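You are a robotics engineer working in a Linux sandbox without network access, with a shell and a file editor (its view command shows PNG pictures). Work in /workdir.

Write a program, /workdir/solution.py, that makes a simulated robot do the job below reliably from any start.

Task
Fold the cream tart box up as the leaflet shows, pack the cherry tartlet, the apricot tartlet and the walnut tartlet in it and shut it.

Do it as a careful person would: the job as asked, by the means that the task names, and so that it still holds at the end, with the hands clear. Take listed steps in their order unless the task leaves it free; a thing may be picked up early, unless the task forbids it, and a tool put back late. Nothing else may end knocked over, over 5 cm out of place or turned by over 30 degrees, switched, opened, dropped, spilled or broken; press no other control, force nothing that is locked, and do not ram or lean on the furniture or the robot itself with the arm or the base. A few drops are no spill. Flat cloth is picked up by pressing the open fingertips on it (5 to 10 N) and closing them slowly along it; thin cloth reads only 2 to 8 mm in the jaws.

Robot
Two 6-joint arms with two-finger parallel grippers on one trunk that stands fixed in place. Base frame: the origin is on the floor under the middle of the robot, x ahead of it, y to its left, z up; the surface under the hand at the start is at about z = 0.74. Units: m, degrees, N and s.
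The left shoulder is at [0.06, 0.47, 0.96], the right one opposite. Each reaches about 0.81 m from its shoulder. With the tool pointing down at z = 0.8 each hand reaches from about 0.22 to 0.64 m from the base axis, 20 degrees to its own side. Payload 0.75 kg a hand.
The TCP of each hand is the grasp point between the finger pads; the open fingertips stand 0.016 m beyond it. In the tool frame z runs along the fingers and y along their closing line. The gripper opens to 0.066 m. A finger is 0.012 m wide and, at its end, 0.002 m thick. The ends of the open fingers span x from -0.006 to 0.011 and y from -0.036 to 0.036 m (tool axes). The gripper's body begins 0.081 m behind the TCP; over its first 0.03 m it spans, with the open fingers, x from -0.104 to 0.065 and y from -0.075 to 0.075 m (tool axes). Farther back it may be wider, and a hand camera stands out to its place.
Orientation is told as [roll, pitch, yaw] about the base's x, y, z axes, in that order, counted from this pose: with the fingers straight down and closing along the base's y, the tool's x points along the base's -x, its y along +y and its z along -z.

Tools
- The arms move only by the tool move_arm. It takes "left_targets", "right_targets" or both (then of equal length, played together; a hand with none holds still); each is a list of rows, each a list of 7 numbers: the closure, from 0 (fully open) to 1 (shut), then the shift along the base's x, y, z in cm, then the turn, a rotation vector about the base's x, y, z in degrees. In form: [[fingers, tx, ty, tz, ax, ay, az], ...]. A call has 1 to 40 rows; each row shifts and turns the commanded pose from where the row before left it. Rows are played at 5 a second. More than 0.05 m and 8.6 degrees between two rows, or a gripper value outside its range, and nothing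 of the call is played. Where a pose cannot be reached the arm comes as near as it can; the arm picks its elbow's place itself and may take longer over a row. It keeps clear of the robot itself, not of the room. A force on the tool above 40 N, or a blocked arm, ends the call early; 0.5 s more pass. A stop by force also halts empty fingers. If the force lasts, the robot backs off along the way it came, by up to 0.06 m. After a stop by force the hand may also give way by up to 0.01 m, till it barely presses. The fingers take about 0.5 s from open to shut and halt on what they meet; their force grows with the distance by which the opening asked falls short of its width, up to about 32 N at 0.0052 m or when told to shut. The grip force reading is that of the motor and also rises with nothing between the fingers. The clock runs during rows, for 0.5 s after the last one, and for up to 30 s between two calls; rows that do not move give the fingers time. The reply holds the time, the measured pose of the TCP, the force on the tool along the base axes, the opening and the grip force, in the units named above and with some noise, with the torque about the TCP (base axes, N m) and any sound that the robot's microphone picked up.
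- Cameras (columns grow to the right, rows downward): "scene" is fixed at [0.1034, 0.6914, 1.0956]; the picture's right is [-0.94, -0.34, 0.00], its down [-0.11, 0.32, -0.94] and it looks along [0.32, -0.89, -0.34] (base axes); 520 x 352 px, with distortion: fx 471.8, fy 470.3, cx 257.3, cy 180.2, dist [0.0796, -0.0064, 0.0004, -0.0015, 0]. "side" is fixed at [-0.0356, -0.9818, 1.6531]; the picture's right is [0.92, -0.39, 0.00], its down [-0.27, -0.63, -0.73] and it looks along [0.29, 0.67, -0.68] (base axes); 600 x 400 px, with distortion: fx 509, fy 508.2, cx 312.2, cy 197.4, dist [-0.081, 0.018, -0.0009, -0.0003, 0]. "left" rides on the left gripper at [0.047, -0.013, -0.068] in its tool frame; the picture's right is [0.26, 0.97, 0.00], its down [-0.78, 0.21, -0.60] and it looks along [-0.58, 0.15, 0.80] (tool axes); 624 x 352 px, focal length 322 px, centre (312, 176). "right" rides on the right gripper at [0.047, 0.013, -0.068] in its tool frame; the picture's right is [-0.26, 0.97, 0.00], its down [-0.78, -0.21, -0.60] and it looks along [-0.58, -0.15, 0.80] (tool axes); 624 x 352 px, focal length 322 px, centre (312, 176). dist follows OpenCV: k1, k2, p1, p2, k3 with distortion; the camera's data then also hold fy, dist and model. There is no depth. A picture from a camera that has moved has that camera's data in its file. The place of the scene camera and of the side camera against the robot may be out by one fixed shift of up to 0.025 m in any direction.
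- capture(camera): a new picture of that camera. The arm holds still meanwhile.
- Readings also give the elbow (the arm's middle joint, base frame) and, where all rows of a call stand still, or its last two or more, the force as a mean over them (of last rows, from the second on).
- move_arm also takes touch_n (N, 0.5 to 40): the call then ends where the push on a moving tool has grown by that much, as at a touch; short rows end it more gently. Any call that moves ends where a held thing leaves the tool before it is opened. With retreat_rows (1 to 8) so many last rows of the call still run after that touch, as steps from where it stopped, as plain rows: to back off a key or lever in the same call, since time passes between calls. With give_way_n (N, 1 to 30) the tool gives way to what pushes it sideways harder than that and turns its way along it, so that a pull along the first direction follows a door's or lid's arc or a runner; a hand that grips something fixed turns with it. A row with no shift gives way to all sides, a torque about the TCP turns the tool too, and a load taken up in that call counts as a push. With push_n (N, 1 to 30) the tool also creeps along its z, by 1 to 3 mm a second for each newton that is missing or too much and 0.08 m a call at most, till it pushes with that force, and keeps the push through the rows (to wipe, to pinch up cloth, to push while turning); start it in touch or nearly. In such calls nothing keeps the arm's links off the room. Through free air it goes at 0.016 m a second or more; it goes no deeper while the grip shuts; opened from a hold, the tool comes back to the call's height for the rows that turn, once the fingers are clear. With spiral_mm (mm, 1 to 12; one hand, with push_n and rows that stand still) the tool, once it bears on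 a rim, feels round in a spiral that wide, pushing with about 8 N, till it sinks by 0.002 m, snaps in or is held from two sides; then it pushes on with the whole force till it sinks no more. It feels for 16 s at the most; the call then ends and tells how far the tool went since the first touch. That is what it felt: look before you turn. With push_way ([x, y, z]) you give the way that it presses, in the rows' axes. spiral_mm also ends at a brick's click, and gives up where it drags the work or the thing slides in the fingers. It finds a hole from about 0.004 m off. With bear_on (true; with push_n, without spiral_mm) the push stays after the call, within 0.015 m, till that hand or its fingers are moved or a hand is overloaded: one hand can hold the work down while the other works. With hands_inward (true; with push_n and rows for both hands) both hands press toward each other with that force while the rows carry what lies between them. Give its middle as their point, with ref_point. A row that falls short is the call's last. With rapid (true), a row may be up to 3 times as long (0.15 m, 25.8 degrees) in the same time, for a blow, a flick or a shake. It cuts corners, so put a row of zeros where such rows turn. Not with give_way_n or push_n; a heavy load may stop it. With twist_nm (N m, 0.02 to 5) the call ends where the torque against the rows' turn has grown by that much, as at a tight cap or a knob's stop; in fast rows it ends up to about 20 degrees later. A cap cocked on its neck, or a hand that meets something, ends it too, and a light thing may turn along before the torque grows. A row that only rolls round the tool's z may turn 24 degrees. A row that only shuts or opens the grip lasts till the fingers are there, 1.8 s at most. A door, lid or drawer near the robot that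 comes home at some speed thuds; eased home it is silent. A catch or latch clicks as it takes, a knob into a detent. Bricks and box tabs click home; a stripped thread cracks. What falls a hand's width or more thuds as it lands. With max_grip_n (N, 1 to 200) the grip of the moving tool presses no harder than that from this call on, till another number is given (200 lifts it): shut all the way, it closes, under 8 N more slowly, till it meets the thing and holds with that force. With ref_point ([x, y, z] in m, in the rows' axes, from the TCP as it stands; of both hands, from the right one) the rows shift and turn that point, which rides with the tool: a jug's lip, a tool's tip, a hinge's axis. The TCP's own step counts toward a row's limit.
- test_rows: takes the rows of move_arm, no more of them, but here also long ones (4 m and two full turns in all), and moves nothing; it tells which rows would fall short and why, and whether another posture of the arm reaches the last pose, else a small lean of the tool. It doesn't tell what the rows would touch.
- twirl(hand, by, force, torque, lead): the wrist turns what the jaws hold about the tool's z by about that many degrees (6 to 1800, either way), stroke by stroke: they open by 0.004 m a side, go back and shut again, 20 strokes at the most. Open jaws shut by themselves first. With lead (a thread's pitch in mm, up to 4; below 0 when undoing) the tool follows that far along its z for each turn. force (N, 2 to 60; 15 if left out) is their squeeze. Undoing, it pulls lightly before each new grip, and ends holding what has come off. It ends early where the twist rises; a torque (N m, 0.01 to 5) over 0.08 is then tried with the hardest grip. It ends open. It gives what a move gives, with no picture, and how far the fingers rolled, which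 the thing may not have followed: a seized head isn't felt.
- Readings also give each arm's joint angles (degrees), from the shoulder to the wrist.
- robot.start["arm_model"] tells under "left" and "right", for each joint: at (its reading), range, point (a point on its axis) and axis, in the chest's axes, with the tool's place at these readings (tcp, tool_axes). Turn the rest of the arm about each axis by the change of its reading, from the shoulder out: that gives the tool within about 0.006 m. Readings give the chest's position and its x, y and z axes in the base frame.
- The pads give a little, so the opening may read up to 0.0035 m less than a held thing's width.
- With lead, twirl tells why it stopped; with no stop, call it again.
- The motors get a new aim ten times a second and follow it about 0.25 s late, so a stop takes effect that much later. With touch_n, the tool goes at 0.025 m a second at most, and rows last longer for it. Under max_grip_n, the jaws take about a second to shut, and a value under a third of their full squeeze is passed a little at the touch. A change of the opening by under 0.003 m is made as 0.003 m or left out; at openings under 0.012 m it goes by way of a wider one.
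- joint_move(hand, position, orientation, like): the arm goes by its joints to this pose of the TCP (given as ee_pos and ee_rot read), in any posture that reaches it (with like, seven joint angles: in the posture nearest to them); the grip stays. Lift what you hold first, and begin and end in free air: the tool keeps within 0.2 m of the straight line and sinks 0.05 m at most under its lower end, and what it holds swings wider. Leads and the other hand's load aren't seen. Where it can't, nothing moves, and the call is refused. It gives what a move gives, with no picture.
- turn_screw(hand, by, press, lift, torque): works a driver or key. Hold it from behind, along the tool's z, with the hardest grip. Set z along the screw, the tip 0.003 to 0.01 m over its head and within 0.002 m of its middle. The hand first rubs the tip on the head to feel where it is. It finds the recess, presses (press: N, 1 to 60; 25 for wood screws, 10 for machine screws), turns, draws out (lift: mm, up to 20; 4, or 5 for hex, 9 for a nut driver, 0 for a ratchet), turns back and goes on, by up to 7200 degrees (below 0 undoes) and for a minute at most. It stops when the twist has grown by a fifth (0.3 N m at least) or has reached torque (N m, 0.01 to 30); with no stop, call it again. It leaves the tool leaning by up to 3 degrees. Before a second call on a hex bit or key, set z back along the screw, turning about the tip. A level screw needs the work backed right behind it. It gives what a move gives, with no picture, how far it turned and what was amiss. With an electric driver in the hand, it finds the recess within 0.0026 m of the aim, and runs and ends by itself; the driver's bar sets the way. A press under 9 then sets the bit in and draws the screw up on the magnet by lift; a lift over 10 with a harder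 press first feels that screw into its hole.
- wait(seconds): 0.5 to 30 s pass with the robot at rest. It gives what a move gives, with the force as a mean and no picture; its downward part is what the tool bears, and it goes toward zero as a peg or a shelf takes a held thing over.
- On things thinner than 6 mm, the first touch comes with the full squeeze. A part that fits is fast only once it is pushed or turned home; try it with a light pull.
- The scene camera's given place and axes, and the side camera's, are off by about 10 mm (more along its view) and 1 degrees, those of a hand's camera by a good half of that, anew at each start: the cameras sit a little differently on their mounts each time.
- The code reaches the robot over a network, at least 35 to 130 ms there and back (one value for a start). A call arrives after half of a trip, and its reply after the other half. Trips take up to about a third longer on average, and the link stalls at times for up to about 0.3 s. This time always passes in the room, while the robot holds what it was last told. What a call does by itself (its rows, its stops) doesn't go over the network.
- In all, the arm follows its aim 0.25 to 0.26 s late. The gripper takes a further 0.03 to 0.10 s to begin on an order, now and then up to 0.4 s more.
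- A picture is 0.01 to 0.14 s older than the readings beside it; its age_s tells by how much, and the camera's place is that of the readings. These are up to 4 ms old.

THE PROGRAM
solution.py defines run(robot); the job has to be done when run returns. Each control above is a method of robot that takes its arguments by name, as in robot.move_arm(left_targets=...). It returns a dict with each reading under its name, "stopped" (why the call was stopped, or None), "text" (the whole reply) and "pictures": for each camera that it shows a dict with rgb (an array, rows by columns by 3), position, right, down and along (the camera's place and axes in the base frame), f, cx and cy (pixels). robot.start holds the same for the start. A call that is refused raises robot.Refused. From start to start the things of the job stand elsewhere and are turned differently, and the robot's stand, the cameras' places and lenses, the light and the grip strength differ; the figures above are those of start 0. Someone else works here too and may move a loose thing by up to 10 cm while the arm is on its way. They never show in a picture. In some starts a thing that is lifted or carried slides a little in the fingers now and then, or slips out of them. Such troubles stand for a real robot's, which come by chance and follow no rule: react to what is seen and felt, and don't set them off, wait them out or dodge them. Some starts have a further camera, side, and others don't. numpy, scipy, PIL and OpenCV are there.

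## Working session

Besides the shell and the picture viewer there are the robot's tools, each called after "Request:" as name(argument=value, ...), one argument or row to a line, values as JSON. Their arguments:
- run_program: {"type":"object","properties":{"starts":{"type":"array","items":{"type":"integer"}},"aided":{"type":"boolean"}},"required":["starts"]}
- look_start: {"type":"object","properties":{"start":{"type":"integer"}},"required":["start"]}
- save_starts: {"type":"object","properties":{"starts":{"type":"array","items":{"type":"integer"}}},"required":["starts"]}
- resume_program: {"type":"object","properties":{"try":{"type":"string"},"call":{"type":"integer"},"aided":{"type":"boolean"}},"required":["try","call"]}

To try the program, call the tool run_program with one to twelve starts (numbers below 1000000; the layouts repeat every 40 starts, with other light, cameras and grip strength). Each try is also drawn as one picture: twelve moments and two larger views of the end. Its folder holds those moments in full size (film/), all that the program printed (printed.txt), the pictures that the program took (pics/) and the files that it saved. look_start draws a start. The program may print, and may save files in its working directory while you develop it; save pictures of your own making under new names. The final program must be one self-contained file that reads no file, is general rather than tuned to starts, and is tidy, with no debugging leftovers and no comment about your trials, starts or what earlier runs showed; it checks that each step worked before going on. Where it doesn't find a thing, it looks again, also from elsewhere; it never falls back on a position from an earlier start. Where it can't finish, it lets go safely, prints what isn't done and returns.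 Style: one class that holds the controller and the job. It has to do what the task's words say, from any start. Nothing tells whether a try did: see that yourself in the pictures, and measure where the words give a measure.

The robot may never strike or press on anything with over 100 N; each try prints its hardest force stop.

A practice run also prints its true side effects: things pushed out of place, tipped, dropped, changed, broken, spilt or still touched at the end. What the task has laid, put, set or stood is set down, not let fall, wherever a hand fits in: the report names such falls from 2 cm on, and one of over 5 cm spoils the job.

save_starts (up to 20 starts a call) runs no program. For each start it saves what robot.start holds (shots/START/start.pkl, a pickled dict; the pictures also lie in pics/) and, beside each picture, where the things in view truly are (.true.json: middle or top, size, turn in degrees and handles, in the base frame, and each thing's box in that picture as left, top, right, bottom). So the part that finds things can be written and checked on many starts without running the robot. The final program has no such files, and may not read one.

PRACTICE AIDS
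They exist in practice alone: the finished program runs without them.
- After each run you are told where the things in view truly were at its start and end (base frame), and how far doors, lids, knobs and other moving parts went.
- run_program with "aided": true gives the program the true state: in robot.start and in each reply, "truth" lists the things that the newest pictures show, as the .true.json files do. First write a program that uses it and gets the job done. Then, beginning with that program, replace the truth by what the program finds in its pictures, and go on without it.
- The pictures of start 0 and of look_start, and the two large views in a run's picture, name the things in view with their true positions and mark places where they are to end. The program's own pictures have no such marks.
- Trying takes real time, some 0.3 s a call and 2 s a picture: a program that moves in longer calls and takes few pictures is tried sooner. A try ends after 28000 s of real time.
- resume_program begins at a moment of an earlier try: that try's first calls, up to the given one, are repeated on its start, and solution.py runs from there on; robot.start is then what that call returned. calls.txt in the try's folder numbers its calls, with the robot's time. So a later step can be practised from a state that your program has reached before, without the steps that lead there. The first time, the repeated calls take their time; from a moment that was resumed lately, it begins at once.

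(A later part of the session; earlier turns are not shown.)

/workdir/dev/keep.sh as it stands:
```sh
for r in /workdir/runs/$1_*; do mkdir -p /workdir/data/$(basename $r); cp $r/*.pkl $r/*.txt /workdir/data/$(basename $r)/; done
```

```bash
cd /workdir && sed -n 1010,1330p solution.py
```

```text
    # ------------------------------------------------------------------ the job: sides and ears

    def get_bearings(self):
        """Find the blank, learn both arms' errors on it, and map what else stands on the table."""
        self.park(LEFT)
        self.doubt[BOX, BOX] = np.diag([0.2, 0.2, 0.6]) ** 2
        for guess in ((0.38, -0.15), (0.42, -0.28), (0.34, -0.02)):
            self.state[BOX] = *guess, 0
            if self.look_at(RIGHT, self.box_point(), X, 0.34, reach=0.22):
                break
        else:
            raise RuntimeError('the blank is not to be seen')
        views = [self.view]
        for hand, places in ((RIGHT, ((60, -200, X, 0.24, 0.08), (0, 60, Y, 0.26, 0.15), (-40, -140, Y, 0.1, 0.05))),
                             (LEFT, ((0, 90, -Y, 0.28, 0.12), (20, 260, -Y, 0.33, 0.14), (0, 140, -Y, 0.08, 0.22)))):
            for u, v, facing, height, aside in places:
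                if not self.look_at(hand, self.box_point(u, v), facing, height, aside):
                    self.survey(hand)
                views.append(self.view)
            self.park(hand)
        self.map_table(views)

    def at_edge(self, side, lean=-6.0, outside=8.0, force=(0, 0), gap=None, rows=2):
        """The outer fingertip on the table beside a flat side's ear, the inner one near the slit behind the ear."""
        crease = self.crease(side + ' side', PINCH_AT[side])
        return self.astride(crease, (48.5 + outside, -0.5), lean, 47, 1, gap, force, rows)

    def side_station(self, side):
        crease = self.crease(side + ' side', BEND_AT[side])
        work = [(RIGHT, self.at_edge(side, lean, outside))
                for lean, outside in ((-6, 8), (-14, -14), (10, -6), (24, -9), (37, -15))]
        work += [(RIGHT, self.astride(crease, polar(33, 88 + lean), lean, 3)) for lean in (10, 22, 34, 47)]
        work += [(RIGHT, self.astride(crease, (57, 0), -8, 66, 1))]
        if side == 'near':
            return self.station((0.405, -0.23, -10), work)
        yaw = np.degrees(self.state[2])
        pinch = self.arms[RIGHT].points[1][:2] + polar(0.47, np.clip(yaw + 30, 22, 40))
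        return self.station((*pinch - polar(0.174, yaw - 41), yaw), work, swing=0)

    def pinch_up(self, side):
        """Start a side off the table: one fingertip presses into the slit, the other squeezes the ear's edge,
        and the hand rolls over the first. To free that again, the hand rolls back over the other, set on the ear."""
        def rolled(lean, press, gap=0, rows=4):
            return self.astride(crease, (1.5 + outside, 0), lean, gap or 45, -1, gap, (0, -press), rows)

        self.come_down(RIGHT, self.aim(RIGHT, lambda: self.at_edge(side), 0.04 * Z))
        crease = self.crease(side + ' side', PINCH_AT[side])
        self.go(RIGHT, self.at_edge(side, force=(0, -2), rows=3))
        for force in ((-1, -1), (-2, 0), (-3, 1.5), (-4, 3)):
            self.go(RIGHT, self.at_edge(side, outside=-6, force=force, rows=3), hold=1)
            outside = ((self.true_pose(RIGHT)[0] - crease.point) @ crease.out + self.gap(RIGHT) / 2) / MM - 48.5
            if outside < -3:
                break
        self.go(RIGHT, self.at_edge(side, -3, outside, (-1, -8)), self.at_edge(side, -2.5, outside, (0, -20)), hold=2)
        self.go(RIGHT, self.at_edge(side, -2, outside, (0, -20), 0, 5), max_grip_n=17)
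        self.expect(side + ' side', 12, 7)
        peak = 37 if side == 'far' else 43
        for lean, press, seconds in ((6, 21, 0), (17, 19, 0), (peak - 7, 17, 4), (peak, 15, 6)):
            self.go(RIGHT, rolled(lean, press), hold=1)
            if self.gap(RIGHT) < 0.038:
                self.lift_off(RIGHT)
                raise RuntimeError('the ear slipped from the fingertips')
            if seconds:
                self.pause(seconds)
        if side == 'far':
            self.go(RIGHT, rolled(24, 10), rolled(24, 0, 53, 3))
        else:
            self.go(RIGHT, rolled(peak, 3, 53, 5), rolled(peak, 2, 33), rolled(4, 5, 33, 7),
                    self.astride(crease, (34.5 + outside, 2), -13, 33, 1, force=(0, -8)),
                    self.astride(crease, (32 + outside, 18), -13, 33, 1))
        self.lift_off(RIGHT, 0.025)
        self.expect(side + ' side', 18, 5)

    def bend_side(self, side):
        """Grip a started side by its faces, bend it past upright and hold it there till it has set."""
        def on_faces(slope, lean, gap=0, rows=2):
            skew = np.radians(slope - lean)
            width = max(2.0, depth / np.tan(skew) + 3 / np.sin(skew) - 0.1 * depth)
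            tip = polar(50.4, slope) + polar(1.5, slope - 90) - polar(depth, 90 + lean) - polar(0.1 * depth, lean)
            return self.astride(crease, tip, lean, width, 1, gap, rows=rows)

        def around():
            edge = polar(50.4, self.angle(name))
            return self.astride(self.crease(name, BEND_AT[side]), edge + (9, -min(edge[1], 20)), -8, 66, 1)

        name, peak = side + ' side', 135
        wide = self.aim(RIGHT, around, 0.05 * Z)
        start, crease = self.angle(name), self.crease(name, BEND_AT[side])
        if start < STARTED:
            raise RuntimeError('the %s still lies flat' % name)
        depth = min(polar(50.4, start)[1], 20) - 1
        self.come_down(RIGHT, wide, 0.012)
        self.expect(name, 45, 20)
        self.go(RIGHT, wide, on_faces(start, -8, None, 4),
                *[on_faces(slope, np.interp(slope, [20, 55, 95, 135], [-7, 0, 12, 47]))
                  for slope in np.linspace(start + 7, peak, 8)], max_grip_n=25)
        self.check_card(RIGHT)
        self.pause(8)
        self.go(RIGHT, *[on_faces(slope, slope - 90, rows=3) for slope in (110, SET * peak + 3)])
        self.expect(name, SET * peak, 10)

    def fold_side(self, side):
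        flat = self.angle(side + ' side') < STARTED
        self.bring_box(self.side_station(side), 0.018 if flat else 0.03)
        if flat:
            self.pinch_up(side)
        self.bend_side(side)
        self.carry_box(RIGHT, self.side_station('near') if side == 'far' else self.ear_station())
        self.let_go(RIGHT)
        self.survey(RIGHT, side + ' side', v=-30)

    def on_ear(self, name, angle):
        """The jaws from above on an ear that is bent by this angle."""
        side, end = 1 if 'far' in name else -1, 1 if 'front' in name else -1
        ahead, inward = polar(1, angle)
        way = self.box_axes() @ (-side * inward, end * ahead, 0)
        return pose(self.box_point(97.5 * side, 88.2 * end, 28.5) + 0.036 * way, hand_axes(Z, -side * way), 0.034)

    def ear_station(self):
        work = [(LEFT, self.pressing(LEFT, u, 175, 40)) for u in (-55, 55)]
        work += [(RIGHT, self.on_ear(name, 0)) for name in PANELS if name.endswith(' ear')]
        return self.station((0.36, -0.23, 0), work)

    def roll_in(self, name, holding, peak):
        """Grip a panel where `holding` says for each angle, bend it to `peak` and let it set."""
        def ready():
            return holding(self.angle(name))

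        goal = self.aim(RIGHT, ready, -0.055 * ready().axes[:, 2])
        self.go(RIGHT, shifted(goal, -0.04 * goal.axes[:, 2], 2), shifted(goal, rows=3), hold=1, free=True)
        self.grip_card(RIGHT, goal, 22)
        there = np.linspace(self.angle(name), peak, 2 + int(abs(peak - self.angle(name)) / 6))[1:]
        back = np.linspace(peak, SET * peak, 11)[1:]
        self.expect(name, 50, 25)
        self.go(RIGHT, *[shifted(holding(angle), gap=0.0005) for angle in there])
        self.check_card(RIGHT)
        self.pause(8)
        self.go(RIGHT, *[shifted(holding(angle), gap=0.0005) for angle in back])
        self.expect(name, SET * peak, 12)
        self.let_go(RIGHT, 0.02)

    def fold_ears(self, side):
        names = [name for name in (side + ' front ear', side + ' back ear') if self.angle(name) < EAR_IN]
        self.bring_box(self.ear_station(), 0.025)
        self.hold_down(LEFT, -55 if side == 'far' else 55, 175, 40)
        for name in names:
            self.roll_in(name, lambda angle: self.on_ear(name, angle), 147)
        self.lift_off(LEFT, 0.08)
        self.expect(side + ' side', self.angle(side + ' side'), 5)
        self.survey(RIGHT, *names)

    # ------------------------------------------------------------------ the job: the front wall

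    def at_front(self, place, lean, width=0, finger=0, gap=None, force=(0, 0), rows=3, along=0):
        return self.astride(self.crease('front wall', along, X), place, lean, width, finger, gap, force, rows)

    def expect_wall(self, wall, top, inner, spread):
        self.expect('front wall', wall, spread)
        self.expect('wall top', top, 2.5)
        self.expect('inner wall', inner, spread)

    def front_station(self, *leans):
        """A place for the box where the left hand can get under the front wall, and stand on it with these leans."""
        slope = self.angle('front wall')
        work = [(RIGHT, self.on_far_side()), (LEFT, self.at_front((28, 30), -45, 44, 1, along=45))]
        work += [(LEFT, self.at_front((2, 12), lean, 20 - lean, 1)) for lean in (-28, *leans)]
        if slope < 42:
            work.append((LEFT, self.at_front((62, -1), -43, 66, 1)))
        return self.station((0.32, -0.115, 0), work)

    def start_front_wall(self):
        """Tilt the box by its far side, slip a finger under the front wall and bend that up."""
        def under(place, force=(0, 0), rows=3):
            return self.at_front(place, -50, 50, 1, force=force, rows=rows, along=20)

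        self.park(LEFT)
        self.take_far_side()
        self.carry_box(RIGHT, self.front_station())
        self.go(LEFT, self.aim(LEFT, lambda: under((120, 25)), 0.05 * Z), free=True)
        held, axes = self.here(RIGHT), self.box_axes()
        tilt = turn(axes[:, 0], 6.5) @ turn(axes[:, 1], 8)
        self.go(RIGHT, pose(held.tip + axes @ (0.003, 0, 0.044), tilt @ held.axes, rows=6), hold=2)
        self.check_card(RIGHT)
        self.expect('front wall', 25, 15)
        self.go(LEFT, under((78, 22)), hold=1)
        self.go(RIGHT, shifted(held, rows=6), shifted(held, rows=3, force=-10 * Z))
        self.go(LEFT, *[under(polar(82, slope) + polar(2, slope - 90), polar(2, slope + 100))
                        for slope in (25, 40, 55, 70)])
        self.pause(4)
        self.go(LEFT, under(polar(84, 35), rows=5), under((125, 40)))
        self.let_go(RIGHT)
        self.park(RIGHT)
        self.expect('wall top', 4, 2.5)
        self.expect('inner wall', 4, 2.5)
        self.survey(LEFT, 'front wall', v=90)

    def crease_wall_top(self):
        """Press the front wall flat with one hand, and bend the inner wall up over that with the other."""
        def lifting(wall, slope, push=0, clear=(0, 0), rows=3):
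            place = polar(50, wall) + polar(31, slope) + polar(2, slope - 90) + clear
            return self.at_front(place, -45, 44, 1, force=polar(push, slope + 90), rows=rows, along=45)

        def flattening(wall, press=0, above=0):
            return self.at_front(polar(34, wall) + (0, 2.5 + above), 36, force=(0, -press), along=-5)

        self.bring_box(self.front_station(), 0.03)
        start = self.angle('front wall')
        self.go(LEFT, self.aim(LEFT, lambda: lifting(start, start, clear=polar(39, start) + (3, -5)), 0.03 * Z),
                lifting(start, start, clear=(3, -5)), hold=1, free=True)
        self.travel(RIGHT, flattening(start, above=40), self.headroom())
        self.go(RIGHT, flattening(start, above=6), hold=1, free=True, max_grip_n=200)
        self.move({RIGHT: [flattening(start / 2, 3), flattening(0, 10), flattening(0, 22)],
                   LEFT: [lifting(start / 2, 30), lifting(0, 32, 2), lifting(0, 34, 3)]})
        self.expect('front wall', 10, 6)
        self.expect('wall top', 50, 20)
        self.go(LEFT, *[lifting(0, slope, 4, rows=4) for slope in (45, 65, 88, 108)])
        self.pause(8)
        self.go(LEFT, lifting(0, 62, rows=5), lifting(0, 62, clear=(25, 25)))
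        self.lift_off(RIGHT, 0.07)
        self.survey(RIGHT, 'front wall', v=90)

    def roll_front_wall(self):
        """Stand the front wall up and roll the inner wall over the ears, while the other hand holds the base.

        Where the flat wall keeps the box too far off for the last of the roll, this only sets the wall half up."""
        def scooping(slope, push=3):
            return self.at_front(polar(41, slope) + polar(1.5, slope - 90), -43 - 0.15 * slope, 66, 1,
                                 force=polar(push, slope + 95), rows=4)

        def rolling(wall, roll, lean, force, width=None, gap=None):
            tip = polar(50, wall) + polar(6.9, wall + min(roll - 5, 88)) + polar(35.1, wall + roll - 3.6)
            outward = polar(1, wall - 90)
            width = width or (1.5 - tip @ outward) / (polar(1, lean) @ outward)
            return self.at_front(tip, lean, width, -1, gap, force, 4)

        def around():
            if low:
                return self.at_front((72, 16), -43, 66, 1)
            return self.at_front(polar(50, self.angle('front wall')) + (10, -8), -22, 66, 1)

        place = self.front_station(3)
        low = self.angle('front wall') < 42
        halfway = self.cramped and low
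        self.bring_box(self.front_station() if halfway else place)
        self.hold_down(RIGHT, 0, -32, 30, 20)
        self.go(LEFT, self.aim(LEFT, around, 0.06 * Z + 0.028 * Y * low), free=True)
        start = self.angle('front wall')
        if low:
            self.go(LEFT, self.at_front((62, 0.5), -43, 66, 1, force=(0, -1)), hold=1)
            self.go(LEFT, self.at_front((41, 1.5), -44, 66, 1), hold=1)
        self.expect_wall(51, 58, 20, 5)
        self.go(LEFT, *[scooping(slope) for slope in (15, 35, 55, 72, 86) if slope > min(start, 80)], max_grip_n=200)
        self.go(LEFT, *[rolling(*values) for values in (
            (87, 58, -55, (-3, 0)), (87, 75, -50, (-2, -1)), (88, 95, -45, (-1, -4)), (88, 110, -43, (-1, -6)),
            (88, 125, -38, (-1, -5)), (88, 144, -28, (-1, -2)))])
        self.pause(8)
        if halfway:
            self.go(LEFT, rolling(85, 120, -38, (0, 0)), scooping(70, 0), scooping(50, 0), around())
            self.lift_off(LEFT, 0.07)
        else:
            self.expect_wall(80, 75, 80, 12)
            self.go(LEFT, rolling(88, 160, -15, (-1, -2)), rolling(89, 178, -3, (0, -2), 10, 0), hold=4)
            self.lock_wall()
        self.lift_off(RIGHT, 0.1)
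        self.park(RIGHT)
        for name in ('far side', 'near side', 'far front ear', 'near front ear'):
            self.expect(name, 87, 2.8)
        self.survey(LEFT, 'front wall', v=40)

    def lock_wall(self):
        """Squeeze the doubled wall low down, and lift it so that its tabs ride over the base to their slots."""
        for _ in range(3):
            for height in (20, 25, 30):
                if self.gap(LEFT) > DOUBLED:
                    self.go(LEFT, self.at_front((1.5, height), 0, 14, 1, 0, (0, 2)), hold=2)
            self.go(LEFT, self.at_front((1.5, 18), 0, 10, 1, 0))
            width = self.gap(LEFT) / MM + 8
            self.go(LEFT, self.at_front((3, 18), -2, width, 1), self.at_front((3, 8), -2, width + 2, 1), hold=1)
            self.go(LEFT, self.at_front((1.5, 8), 1, 10, 1, 0), hold=5)
            if 2 * CARD < self.gap(LEFT) < DOUBLED:
                break
        else:
            raise RuntimeError('the inner wall does not come home')
        self.expect_wall(90, 81, 98, 2.5)
        ahead = self.box_axes()[:, 1]
        self.state[:2] += ahead[:2] * ((self.true_pose(LEFT)[0] - self.on_front_wall().tip) @ ahead)
        self.go(LEFT, self.at_front((-3.4, 8), 0, 30), self.at_front((-3.4, 70), 0, 30), free=True)
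        self.touched()

    def press_tabs(self):
        """Press on the doubled wall till its tabs click into their slots; if they do not, squeeze it again."""
        def on_top(along=0):
            axes = self.box_axes()
            return pose(self.box_point(along, 86, 54), hand_axes(axes @ np.r_[0, polar(1, 84)], -axes[:, 1]), OPEN)

        self.bring_box(self.front_station(3), 0.03)
        self.park(RIGHT)
        for along in (0, 40, -40):
            goal = self.aim(LEFT, lambda: on_top(along), 0.06 * Z + 0.03 * Y)
            self.come_down(LEFT, goal, 0.008)
            for press in (8, 18, 28):
                self.go(LEFT, shifted(goal, 0, 3, -press * Z), hold=1)
            self.lift_off(LEFT)
            if self.is_locked():
                return
        self.hold_down(RIGHT, 0, -32, 30, 20)
        self.take_front_wall()
        self.lock_wall()
        self.lift_off(RIGHT, 0.1)

    def is_locked(self):
        return self.heard.count('click') > 1

    # ------------------------------------------------------------------ the job: the lid

    def on_front_wall(self):
        return self.at_front((-3.4, 24), 0, gap=40)

    def take_front_wall(self):
        goal = self.aim(LEFT, self.on_front_wall, 0.055 * Z, 0.1)
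        self.go(LEFT, shifted(goal, 0.04 * Z), goal, hold=1, free=True)
```

```bash
cd /workdir && sed -n 1330,1568p solution.py; cat dev/h3.py
```

```text
        self.go(LEFT, shifted(goal, 0.04 * Z), goal, hold=1, free=True)
        self.grip_card(LEFT, goal, 200)

    def behind_lid(self, place, lean=-45, width=66, force=(0, 0), rows=3):
        return self.astride(self.crease('back wall', 0, X), place, lean, width, 1, None, force, rows)

    def lid_station(self):
        flat = self.state.copy()
        self.state[[PANELS['back wall'].index, PANELS['lid'].index]] = np.radians([42, 12])
        work = [(LEFT, self.at_front((0, 24), 0, 40)), (RIGHT, self.on_flap(108, 0))]
        work += [(LEFT, self.on_tartlet(self.box_point(*spot), 28, 0)) for spot in SPOTS]
        work += [(RIGHT, self.on_wing(name, angle)) for name in ('far wing', 'near wing') for angle in (0, 75, 150)]
        place = self.station((0.335, -0.07, 0), work)
        self.state = flat
        return place

    def raise_lid(self):
        """Tilt the box by its front wall, slip a finger under the lid and bend the back wall up with it."""
        self.take_front_wall()
        self.carry_box(LEFT, self.lid_station())
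        self.go(RIGHT, self.aim(RIGHT, lambda: self.behind_lid((285, 20)), 0.07 * Z), free=True)
        held, crease = self.here(LEFT), self.crease('front wall', 0, X)
        tilt = turn(crease.along, -17)
        tilted = pose(crease.point + tilt @ (held.tip - crease.point) + 0.002 * Z, tilt @ held.axes, rows=5)
        self.go(LEFT, tilted, hold=2)
        self.go(RIGHT, self.behind_lid((238, 16)), hold=1)
        self.move({LEFT: [shifted(held, rows=8, force=-3 * Z)], RIGHT: [self.behind_lid((238, 20), rows=8)]})
        self.let_go(LEFT)
        self.expect('back wall', 4, 2)
        self.hold_down(LEFT, 0, 30, 25)
        self.expect('back wall', 42, 17)
        self.expect('lid', 12, 6)
        self.go(RIGHT, *[self.behind_lid(polar(236, slope) + polar(2, slope - 90),
                                         np.interp(slope, [30, 90], [-45, -25]),
                                         np.interp(slope, [30, 70], [66, 30]), polar(1, slope + 90))
                         for slope in (15, 30, 50, 70, 85, 100, 108, 116)])
        self.pause(8)
        self.go(RIGHT, self.behind_lid(polar(240, 93), -25, 30), self.behind_lid(polar(240, 70), -35, 30),
                self.behind_lid(polar(240, 50), -40), self.behind_lid(polar(240, 40)), self.behind_lid(polar(290, 40)))
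        for name in ('flap', 'far wing', 'near wing'):
            self.expect(name, self.angle(name), 2.5)
        self.survey(RIGHT, 'back wall', 'lid', v=-130)

    def on_wing(self, name, angle):
        crease = self.crease(name, 135, -Y)
        way = crease.plane @ polar(1, angle)
        axes = hand_axes(crease.along + 0.4 * way, way if 'far' in name else -way)
        return pose(crease.point + 0.027 * way, axes, 0.045)

    def on_flap(self, angle, start):
        """The jaws on the flap, bent from `start` to this angle, with the lid drawn down to give the wrist room."""
        hinge, slope = self.crease('back wall', 0, X), self.angle('back wall') + self.angle('lid')
        goal = self.astride(self.crease('flap', 0, X), polar(20, angle), angle - 90, gap=45)
        lower = turn(hinge.along, np.interp(angle - start, [0, 60], [0, slope - 36]))
        return pose(hinge.point + lower @ (goal.tip - hinge.point), lower @ goal.axes, goal.gap)

    def fold_on_lid(self, name):
        if self.here(LEFT).force[2] > -5:
            self.hold_down(LEFT, 0, 30, 25, height=0.1)
        start, wall = self.angle(name), self.angle('back wall')
        if name == 'flap':
            self.roll_in(name, lambda angle: self.on_flap(angle, start), 108)
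            wall = 38 - self.angle('lid')
        else:
            self.roll_in(name, lambda angle: self.on_wing(name, angle), 151)
            self.expect('flap', self.angle('flap') - 3, 4)
        self.expect('back wall', wall, 5)
        self.expect('lid', self.angle('lid'), 2.8)
        self.survey(RIGHT, name, v=-130)
        if name == 'flap':
            self.lift_off(LEFT, 0.08)
            self.park(RIGHT)

    # ------------------------------------------------------------------ the job: packing and shutting

    def in_box(self, point):
        return np.all(np.abs((point - self.box_point()) @ self.box_axes())[:2] < 0.09)

    def lean_to_reach(self, point):
        """The lean toward its shoulder that the left hand needs at a point on the table."""
        distance = np.linalg.norm((point - self.arms[LEFT].points[1])[:2])
        return np.degrees(np.arcsin(np.clip((distance - REACH + 0.01) / HAND, 0.3, 0.65)))

    def on_tartlet(self, foot, lean=0, gap=OPEN):
        """The left jaws on a tartlet that stands at this point, leaning by so much or as much as reach requires."""
        back = (self.arms[LEFT].points[1] - foot) * (1, 1, 0)
        if np.linalg.norm(back) < 0.48:
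            back = Y if self.in_box(foot) else np.r_[polar(1, np.interp(foot[0], (0.23, 0.31), (25, 90))), 0]
        back = unit(back)
        up, aside = polar(1, max(lean, self.lean_to_reach(foot)))
        return pose(foot + 0.005 * Z, hand_axes(aside * back + up * Z, -back), gap)

    def find_tartlet(self):
        """Bring the left hand over a tartlet that is not yet in the box, and return the tartlet's middle."""
        for x, y in ((0.42, 0.2), (0.3, 0.24), (0.56, 0.2), (0.42, 0.02), (0.42, 0.36)):
            self.look_at(LEFT, np.array([x, y, TABLE]), X, 0.32, reach=0)
            for middle in sorted(self.tartlets_in_view(), key=self.lean_to_reach, reverse=True):
                for _ in range(3 * (not self.in_box(middle))):
                    goal = self.on_tartlet(middle)
                    self.travel(LEFT, shifted(goal, 0.065 * Z + 0.03 * goal.axes[:, 0]), 0.07)
                    self.look(LEFT)
                    near = sorted(self.tartlets_in_view(), key=lambda point: np.linalg.norm(point - middle))
                    if not near or self.in_box(near[0]):
                        break
                    if np.linalg.norm(near[0] - middle) < 0.012:
                        return near[0]
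                    middle = near[0]
        raise RuntimeError('no tartlet is to be seen outside the box')

    def count_tartlets(self):
        self.survey(LEFT, v=10)
        self.packed = [middle for middle in self.tartlets_in_view() if self.in_box(middle)]

    def pack_tartlet(self):
        spot = max(SPOTS, key=lambda spot: min(
            [0.05] + [np.linalg.norm(self.box_point(*spot) - middle) for middle in self.packed]))
        middle = self.find_tartlet()
        lean = max(self.lean_to_reach(middle), self.lean_to_reach(self.box_point(*spot)))
        goal = self.on_tartlet(middle, lean)
        self.come_down(LEFT, goal, 0.025)
        self.go(LEFT, shifted(goal, rows=3), hold=1)
        self.go(LEFT, shifted(goal, gap=0), hold=7, max_grip_n=5)
        goal = self.on_tartlet(self.box_point(*spot), lean, 0)
        self.travel(LEFT, shifted(goal, 0.03 * Z), 0.08)
        if self.gap(LEFT) < 0.03:
            raise RuntimeError('the tartlet is not in the hand')
        self.come_down(LEFT, goal)
        self.go(LEFT, shifted(goal, rows=3), hold=1)
        self.go(LEFT, shifted(goal, gap=0.06), hold=2)
        self.go(LEFT, shifted(goal, 0.08 * Z, 3, gap=0.06), free=True, max_grip_n=200)
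        self.count_tartlets()

    def shut_lid(self):
        """Push the lid over against one hand, tuck the flap in against the other, and press the lid home."""
        def across(place, lean, gap, force=(0, 0)):
            crease = self.crease('back wall', 0, X)
            axes = hand_axes(crease.plane @ polar(1, 90 + lean), crease.out)
            return pose(crease.point + crease.plane @ place * MM, axes, gap, crease.plane @ force, 4)

        def pushing(wall, lid, clear=0, push=1.5, up=135):
            outward = polar(1, wall + lid - 90)
            return across(polar(50, wall) + polar(up, wall + lid) + (4 + clear) * outward,
                          np.clip(wall + lid - 105, -62, -50), 0.05, -push * outward)

        def on_lid(length, slope):
            return np.array([-183.2, 50]) + polar(length, slope)

        def tucking(slope, flap, down, push=0, clear=0):
            corner = on_lid(172.4, slope)
            low = corner + polar(down, slope - flap) + polar(2, slope - flap + 90)
            lean = slope - np.degrees(np.arcsin((2.5 + (corner - low) @ polar(1, slope + 90)) / 42))
            force = polar(push, slope - flap - 90) + (0, -2 * (push > 0))
            return self.at_front(low + (0.3 * clear, clear), lean, 42, 1, force=force, rows=5)

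        self.travel(LEFT, self.at_front((25, 60), -45), 0.1)
        self.go(LEFT, self.at_front((12, 42), -45), hold=1, free=True, max_grip_n=200)
        self.go(LEFT, self.at_front((3.5, 42), -45), hold=1)
        wall, lid = self.angle('back wall'), self.angle('lid')
        self.travel(RIGHT, pushing(wall, lid, 25, 0, 215), self.headroom())
        self.expect('back wall', 65, 12)
        self.expect('lid', 55, 16)
        self.go(RIGHT, pushing(wall, lid, 25, 0, 140), hold=1)
        stages = (40, 13), (55, 15), (72, 20), (88, 27), (90, 38), (90, 48), (90, 58)
        self.go(RIGHT, *[pushing(*bends) for bends in stages if sum(bends) > wall + lid], pushing(90, 66))
        self.go(LEFT, self.at_front((50, 70), -45), self.at_front((45, 130), -35, 42), tucking(24, 62, 32, clear=12),
                hold=1, free=True)
        self.go(LEFT, tucking(23, 62, 32), hold=1)
        self.go(RIGHT, across((-90, 125), -50, OPEN), across((25, 80), -35, OPEN), across((12, 28), -35, OPEN),
                hold=1, free=True)
        self.go(RIGHT, across((4, 28), -35, OPEN), hold=1)
        for values in ((20, 80, 30, 1), (18, 95, 28, 2), (16, 103, 27, 2.5), (12, 101, 23, 2.5), (8, 97, 17, 3)):
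            self.go(LEFT, tucking(*values))
        for slope, width, press in ((7, 42, 3), (5, 66, 4), (2, 66, 6), (0, 66, 7)):
            place = on_lid(138, slope) + polar(2.5, slope + 90)
            self.go(LEFT, self.at_front(place, -8, width, -1, force=(0, -press), rows=4))
        self.pause(8)
        self.lift_off(LEFT, 0.1)
        self.go(RIGHT, across((40, 60), -35, OPEN), free=True)
        for name in ('back wall', 'lid', 'flap', 'far wing', 'near wing', 'far back ear', 'near back ear'):
            self.expect(name, 90, 1.5)
        self.park(LEFT)
        if not self.look_at(RIGHT, self.box_point(0, 30, 50), Y, 0.09, 0.3) or self.view.fit.share < 0.75:
            raise RuntimeError('the box does not look shut')

    def persist(self, what, done, attempt, *arguments):
        """Try a step till it is seen to be done."""
        for number in range(TRIES):
            if done():
                return
            self.retrying, self.worked = number > 0, set()
            try:
                attempt(*arguments)
            except (RuntimeError, self.robot.Refused) as trouble:
                print('While trying to %s: %s.' % (what, trouble))
                self.withdraw()
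                self.loosen()
                self.survey(RIGHT, *self.worked)
                self.packed = [middle for middle in self.tartlets_in_view() if self.in_box(middle)]
                self.park(RIGHT)
        if not done():
            raise RuntimeError('could not ' + what)

    def steps(self):
        """The steps in their order: what each is, how it is seen to be done, and how it is tried."""
        def bent(degrees, *names, join=min):
            return lambda: join(map(self.angle, names)) > degrees

        for side in ('far', 'near'):
            yield 'raise the %s side' % side, bent(70, side + ' side'), self.fold_side, side
        for side in ('far', 'near'):
            ears = side + ' front ear', side + ' back ear'
            yield 'turn the %s ears in' % side, bent(EAR_IN, *ears), self.fold_ears, side
        yield 'raise the front wall', bent(20, 'front wall'), self.start_front_wall
        yield 'crease the wall top', bent(35, 'wall top', 'inner wall', join=sum), self.crease_wall_top
        yield 'roll the inner wall over', bent(75, 'front wall', 'inner wall'), self.roll_front_wall
        yield 'lock the tabs', self.is_locked, self.press_tabs
        yield 'raise the lid', bent(30, 'back wall'), self.raise_lid
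        for name, degrees in (('far wing', 82), ('near wing', 82), ('flap', 50)):
            yield 'fold the %s in' % name, bent(degrees, name), self.fold_on_lid, name
        for count in (1, 2, 3):
            yield 'pack tartlet %d' % count, lambda count=count: len(self.packed) >= count, self.pack_tartlet
        yield 'shut the lid', bent(174, 'back wall', 'lid', join=sum), self.shut_lid

    def work(self):
        """Do the job. Where that fails, let go and say what is left to do."""
        steps = list(self.steps())
        try:
            self.get_bearings()
            while steps:
                self.persist(*steps[0])
                steps.pop(0)
            print('The box is folded, packed and shut.')
        except (RuntimeError, self.robot.Refused) as trouble:
            print('Stopped: %s. Not done: %s.' % (trouble, '; '.join(step[0] for step in steps)))
        self.withdraw()


def run(robot):
    Packer(robot).work()

import pickle,traceback,copy
OUT=open('out.txt','w'); FULL=open('full.txt','w')
def fmt(x): return '['+' '.join('%g'%(round(v,3)+0) for v in x.ravel())+']' if isinstance(x,np.ndarray) else str(x)
def note(*a): FULL.write(' '.join(fmt(x) for x in a)+'\n'); FULL.flush()
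def print(*a): note(*a); OUT.write(' '.join(fmt(x) for x in a)+'\n'); OUT.flush()
NAMES={n:n.replace('far','left').replace('near','right').replace('wing','lid wing').replace('flap','lid flap') for n in PANELS if n!='base'}
SHORT={n:''.join(w[0] for w in n.split()) for n in NAMES}; SHORT.update({'front wall':'FW','wall top':'WT','inner wall':'IW','back wall':'BW','lid':'LID','flap':'FL'})
class Dev(Packer):
    def __init__(s,robot,state=None):
        s.n=0; s.T={}; s.shown={}; s.stage=0
        if state: s.worked=set(); s.__dict__.update(pickle.loads(state)); s.robot=robot
        else: Packer.__init__(s,robot)
        s.looks=[]; s.take(robot.start)
    def take(s,L):
        for t in L.get('truth',[]): s.T[t['name'].replace('cream tart box ','') if t['name']!='lid' else 'otherlid']=dict(t,n=s.n)
    def call(s,name,**kw):
        L=Packer.call(s,name,**kw); s.n+=1; s.take(L)
        if name=='capture': s.pic={k:dict(v,rgb=np.array(v['rgb'])) for k,v in L['pictures'].items()}
        if L.get('stopped') or L.get('heard') or 'out of reach' in L['text']: print('  !',s.n,(L.get('stopped') or '')[:90],L.get('heard') or '',[l[:200] for l in L['text'].split('\n') if 'out of reach' in l] or '')
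        return L
    def mark(s):
        d={k:v for k,v in s.__dict__.items() if k not in('robot','looks','view','pic')}; d['last']={k:v for k,v in s.last.items() if k not in('pictures','truth')}
        pickle.dump(d,open(f'state{s.n}.pkl','wb'))
    def truth(s):
        T=s.T; x=np.zeros(17)
        if 'cream tart box' not in T: return s.state[:17].copy()
        b=T['cream tart box']; y0=b['yaw']%360-180
        if 'front wall' in T and 'back wall' in T:
            d=np.array(T['front wall']['pivot'])-T['back wall']['pivot']; y=np.degrees(np.arctan2(-d[0],d[1]))
            if abs(y-y0)<0.8: y0=(y+y0)/2
        x[:3]=*b['centre'][:2],np.radians(y0)
        for n,t in NAMES.items():
            if t in T: x[PANELS[n].index]=np.radians(T[t]['now'])
        return x
    def brief(s):
        t=s.truth(); e=s.state[:17]-t
        return fmt((t[:3]*[1e3,1e3,57.3]).round())+' err'+fmt((e[:3]*[1e3,1e3,57.3]).round())+' '+' '.join('%s=%.0f'%(SHORT[n],57.3*t[PANELS[n].index])+('(%+.0f)'%(57.3*e[PANELS[n].index]) if abs(e[PANELS[n].index])>0.05 else '') for n in NAMES if abs(e[PANELS[n].index])>0.05 or abs(t[PANELS[n].index]-getattr(s,'t0',0*t)[PANELS[n].index])>0.04)
    def move(s,ways,**kw):
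        try: Packer.move(s,ways,**kw)
        finally:
            st=[f.name for f in traceback.extract_stack() if f.name not in('go','move')]
            for h in ways: s.rep(h,st[-1])
    def rep(s,h,tag=''):
        L=s.last; o,B=s.box_point(),s.box_axes(); p,R=s.true_pose(h); w=s.arms[h].aim or pose(p,R); t=s.truth()
        A={SHORT[n]:57.3*t[PANELS[n].index] for n in NAMES}; ch={k:v for k,v in A.items() if abs(v-s.shown.get(k,0))>1.5}; s.shown.update(ch)
        note(s.n,tag[:9],h[0],(1000*B.T@(p-o)).round(0),'e',(1000*B.T@(p-w.tip)).round(0),'F',(B.T@L[h+'_contact_force']).round(0),'g',round(1000*s.gap(h),1),'|',np.r_[1e3*(B.T[:2,:2]@(t[:2]-o[:2])),57.3*(t[2]-s.state[2])].round(0),s.T.get('cream tart box',{}).get('tilt') or '',' '.join('%s=%.0f'%kv for kv in ch.items()),'OF%.0f'%OF if (OF:=np.linalg.norm(L[(LEFT if h==RIGHT else RIGHT)+'_contact_force']))>30 else '')
    def look(s,h,reach=0.0):
        pre=dict(state=s.state.copy(),doubt=s.doubt.copy()); ok=Packer.look(s,h,reach); f=s.view.fit; t=s.truth(); e=f.state[:17]-t
        s.looks.append(dict(pre,n=s.n,h=h,reach=reach,ok=ok,post=f.state.copy(),truth=t,stage=s.stage,T={k:v for k,v in s.T.items() if 'tartlet' in k or 'tray' in k},last={**{k:v for k,v in s.last.items() if k!='truth'},'pictures':s.pic}))
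        (note if ok else print)(s.n,'LOOK',h[0],'' if ok else 'BAD','%d/%d'%(f.found.sum(),f.sought.sum()),(e[:3]*[1e3,1e3,57.3]).round(1),' '.join('%s%+.0f~%.0f'%(SHORT[n],57.3*e[PANELS[n].index],s.spread(n)) for n in NAMES if abs(e[PANELS[n].index])>0.035))
        return ok
    def save(s):
        pickle.dump(dict(looks=s.looks,arms=s.arms,mounts=s.mounts,clearance=s.clearance,tint=s.card_tint,state=s.state),open('looks.pkl','wb')); s.mark()
    def job(s,upto=99):
        if s.clearance is None: s.get_bearings()
        for k,st in enumerate(s.steps()):
            if k<s.stage: continue
            s.stage=k; s.mark(); print('S%d'%k,'@%d'%s.n,'t%.0f'%s.last['clock'],s.brief()); s.t0=s.truth()
            if k>=upto: return
            s.persist(*st)
        s.withdraw(); print('END @%d'%s.n,'t%.0f'%s.last['clock'],s.brief())
def guard(f):
    def run(robot):
        c=Dev(robot,STATE)
        try: f(c)
        except RuntimeError as e: print('GAVE UP',c.n,e,c.brief())
        except Exception: print(traceback.format_exc()[-700:])
        c.save()
    return run
```

```bash
cd /workdir && cat dev/ed.py dev/s.sh dev/l.sh; sh dev/l.sh 081 40 250 312
```

```text
import re,glob
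def find(a):
    fs=[f for f in glob.glob('/workdir/src/*.py') if a in open(f).read()]
    assert len(fs)==1,(fs,a); return fs[0]
def sub(a,b,n=1):
    f=find(a); s=open(f).read(); assert n==0 or s.count(a)==n,(s.count(a),a); open(f,'w').write(s.replace(a,b))
def method(name,text):
    f=find('\n    def %s('%name); s=open(f).read(); a=s.index('\n    def %s('%name)+1
    m=re.search(r'\n\n(    def |    @|    # ---|\S)',s[a:]); b=a+m.start()+1 if m else len(s)
    text=text.strip('\n')
    open(f,'w').write(s[:a]+text+'\n'+s[b:] if text else s[:a-1]+s[b:])
# s.sh RUN: troubles of each start of a run
sh /workdir/dev/keep.sh $1
for r in /workdir/runs/$1_*; do echo "== $(basename $r) $(grep -o '^S[0-9]* @[0-9]*' $r/out.txt | sed 's/S[0-9]* @//' | tr '\n' ' ')"; grep -v '^S[0-9]* @' $r/out.txt | grep -v 'click, click\|held thing left' | sed 's/stopped in row//; s/the held thing left the tool.*/LEFT/; s/While trying to/>/; s/^\(END.\{12\}\).*\(LID=[0-9]*\).*/\1 \2/' | cut -c1-${2:-130}; done
# l.sh RUN START FROM TO
awk -v a=$3 -v b=$4 '{n=$1; if($1=="!") n=$2; if(n+0>0) c=n+0; if(c>=a && c<=b) print}' /workdir/runs/$1_start$2/full.txt | grep -v ' travel ' | cut -c1-170
S12 @250 t668 [345 -65 1] err[2 0 0] BW=26 FL=62
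252 LOOK l  28/28 [0 0.1 -0.5] WT-2~2 IW+2~2 ffe-3~3 nfe-3~3
254 LOOK l  112/135 [-0.7 -2.6 0] WT-2~2 IW+2~2 ffe-3~3 nfe-3~3
255 come_down l [-8 302 35] e [0 0 0] F [2 0 2] g 65.8 | [1 3 0]   
256 pack_tart l [-8 302 11] e [1 0 1] F [1 1 2] g 65.8 | [1 3 0]   
257 pack_tart l [-9 301 10] e [-1 0 0] F [0 0 1] g 46.6 | [1 3 0]   
259 come_down l [35 -18 17] e [-1 0 -1] F [0 1 1] g 46.6 | [1 3 0]   
260 pack_tart l [35 -18 8] e [-1 0 0] F [0 1 2] g 46.6 | [1 3 0]   
261 pack_tart l [36 -18 8] e [0 0 0] F [6 -10 -2] g 59.5 | [1 3 0]   
262 pack_tart l [37 -19 90] e [1 -1 2] F [-1 0 -3] g 59.5 | [1 3 0]   
264 LOOK l  155/189 [2 -1.4 -0.2] WT-2~2 IW+2~2 ffe-3~3 nfe-3~3
S13 @264 t698 [345 -65 1] err[2 -1 0] 
266 LOOK l  30/30 [1.6 -1.8 -0.2] WT-2~2 IW+2~2 ffe-3~3 nfe-3~3
268 LOOK l  57/76 [1.2 -2.1 -0.3] WT-2~2 IW+2~2 ffe-3~3 nfe-3~3
269 come_down l [59 257 35] e [-1 0 0] F [1 -1 2] g 65.5 | [-1 2 0]   
270 pack_tart l [58 258 7] e [-2 2 -3] F [-1 1 2] g 65.5 | [-1 2 0]   
271 pack_tart l [63 254 12] e [3 -2 2] F [-1 -2 0] g 41.7 | [-1 2 0]   
273 come_down l [-41 -21 18] e [3 1 0] F [0 0 1] g 41.5 | [-1 2 0]   
274 settle l [-42 -21 18] e [2 1 0] F [-4 9 1] g 41.5 | [-1 2 0]   
275 settle l [-42 -21 17] e [2 1 -1] F [4 -9 -3] g 41.5 | [-1 2 0]   
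276 settle l [-44 -21 17] e [0 1 -1] F [0 -2 -3] g 41.5 | [-1 2 0]   
277 pack_tart l [-42 -21 8] e [2 1 0] F [-1 4 4] g 41.3 | [-1 2 0]   
278 pack_tart l [-42 -21 8] e [2 1 0] F [1 0 3] g 60.3 | [-8 2 1]   
279 pack_tart l [-41 -22 90] e [3 0 2] F [-1 1 -3] g 60.4 | [-9 2 1]   
281 LOOK l  151/185 [1.9 -2.4 0.3] WT-2~2 IW+2~2 ffe-3~3 nfe-3~3
S14 @281 t737 [337 -65 1] err[2 -2 0] 
283 LOOK l  34/34 [1.4 -2.3 0.3] WT-2~2 IW+2~2 ffe-3~3 nfe-3~3
285 LOOK l  12/15 [1.3 -1.7 0.4] WT-2~2 IW+2~2 ffe-3~3 nfe-3~3
286 come_down l [141 212 32] e [-2 1 -3] F [-1 1 2] g 66.0 | [-1 2 0]   
287 settle l [144 210 35] e [0 -1 0] F [-1 0 -3] g 66.0 | [-1 2 0]   
288 pack_tart l [143 211 11] e [0 0 1] F [1 -1 2] g 66.0 | [-1 2 0]   
289 pack_tart l [143 211 11] e [0 0 1] F [-4 3 2] g 42.3 | [-1 2 0]   
291 come_down l [-3 38 18] e [1 1 0] F [0 0 2] g 42.3 | [-1 2 0]   
292 pack_tart l [-2 36 10] e [2 -1 2] F [-2 6 3] g 42.1 | [-1 2 0]   
293 pack_tart l [-4 36 9] e [0 -1 1] F [0 -2 3] g 60.1 | [0 4 -1]   
294 pack_tart l [-3 37 91] e [1 0 3] F [-1 1 -3] g 60.3 | [0 5 0]   
296 LOOK l  160/188 [1.9 -1.3 0.5] WT-2~2 IW+2~2 ffe-3~3 nfe-3~3
S15 @296 t772 [338 -62 1] err[2 -1 0] 
298 shut_lid l [-1 103 42] e [-1 -1 -1] F [-2 3 3] g 0.0 | [-2 1 0]   
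299 shut_lid l [1 96 43] e [1 1 -1] F [-3 4 2] g 0.0 | [-2 1 0]   
301 shut_lid r [1 -268 83] e [1 -1 1] F [0 -1 1] g 49.9 | [-2 1 0]   
302 shut_lid r [1 30 111] e [1 0 0] F [-3 -4 3] g 49.9 | [-1 2 0]  LID=65 
303 shut_lid l [-1 76 124] e [-1 0 1] F [-4 6 0] g 42.3 | [-1 2 0]   
304 shut_lid l [-1 73 109] e [-1 -1 1] F [0 -1 3] g 42.4 | [-1 2 0]  FL=66 
305 shut_lid r [3 -103 31] e [3 0 2] F [-3 -2 3] g 65.8 | [-1 2 0]  BW=91 fbe=90 nbe=90 
306 shut_lid r [4 -97 30] e [4 -2 1] F [-2 -3 2] g 65.8 | [-1 3 0]   
307 shut_lid l [-1 71 92] e [-1 2 -3] F [1 0 2] g 42.6 | [-1 3 0]  LID=70 FL=80 
308 shut_lid l [0 61 86] e [0 -1 -2] F [-1 5 1] g 43.5 | [-1 3 0]  LID=73 FL=97 
309 shut_lid l [1 60 81] e [1 1 -1] F [-3 9 2] g 43.5 | [-1 3 0]  LID=75 FL=100 
310 shut_lid l [1 60 74] e [1 0 0] F [-3 9 3] g 41.4 | [-1 3 0]  LID=78 FL=102 
311 shut_lid l [1 62 65] e [1 0 -1] F [-3 10 2] g 41.3 | [-1 3 0]  BW=88 LID=84 FL=96 
312 shut_lid l [-1 66 67] e [-1 0 -1] F [-4 5 2] g 40.9 | [-2 5 0]  FL=92 
```

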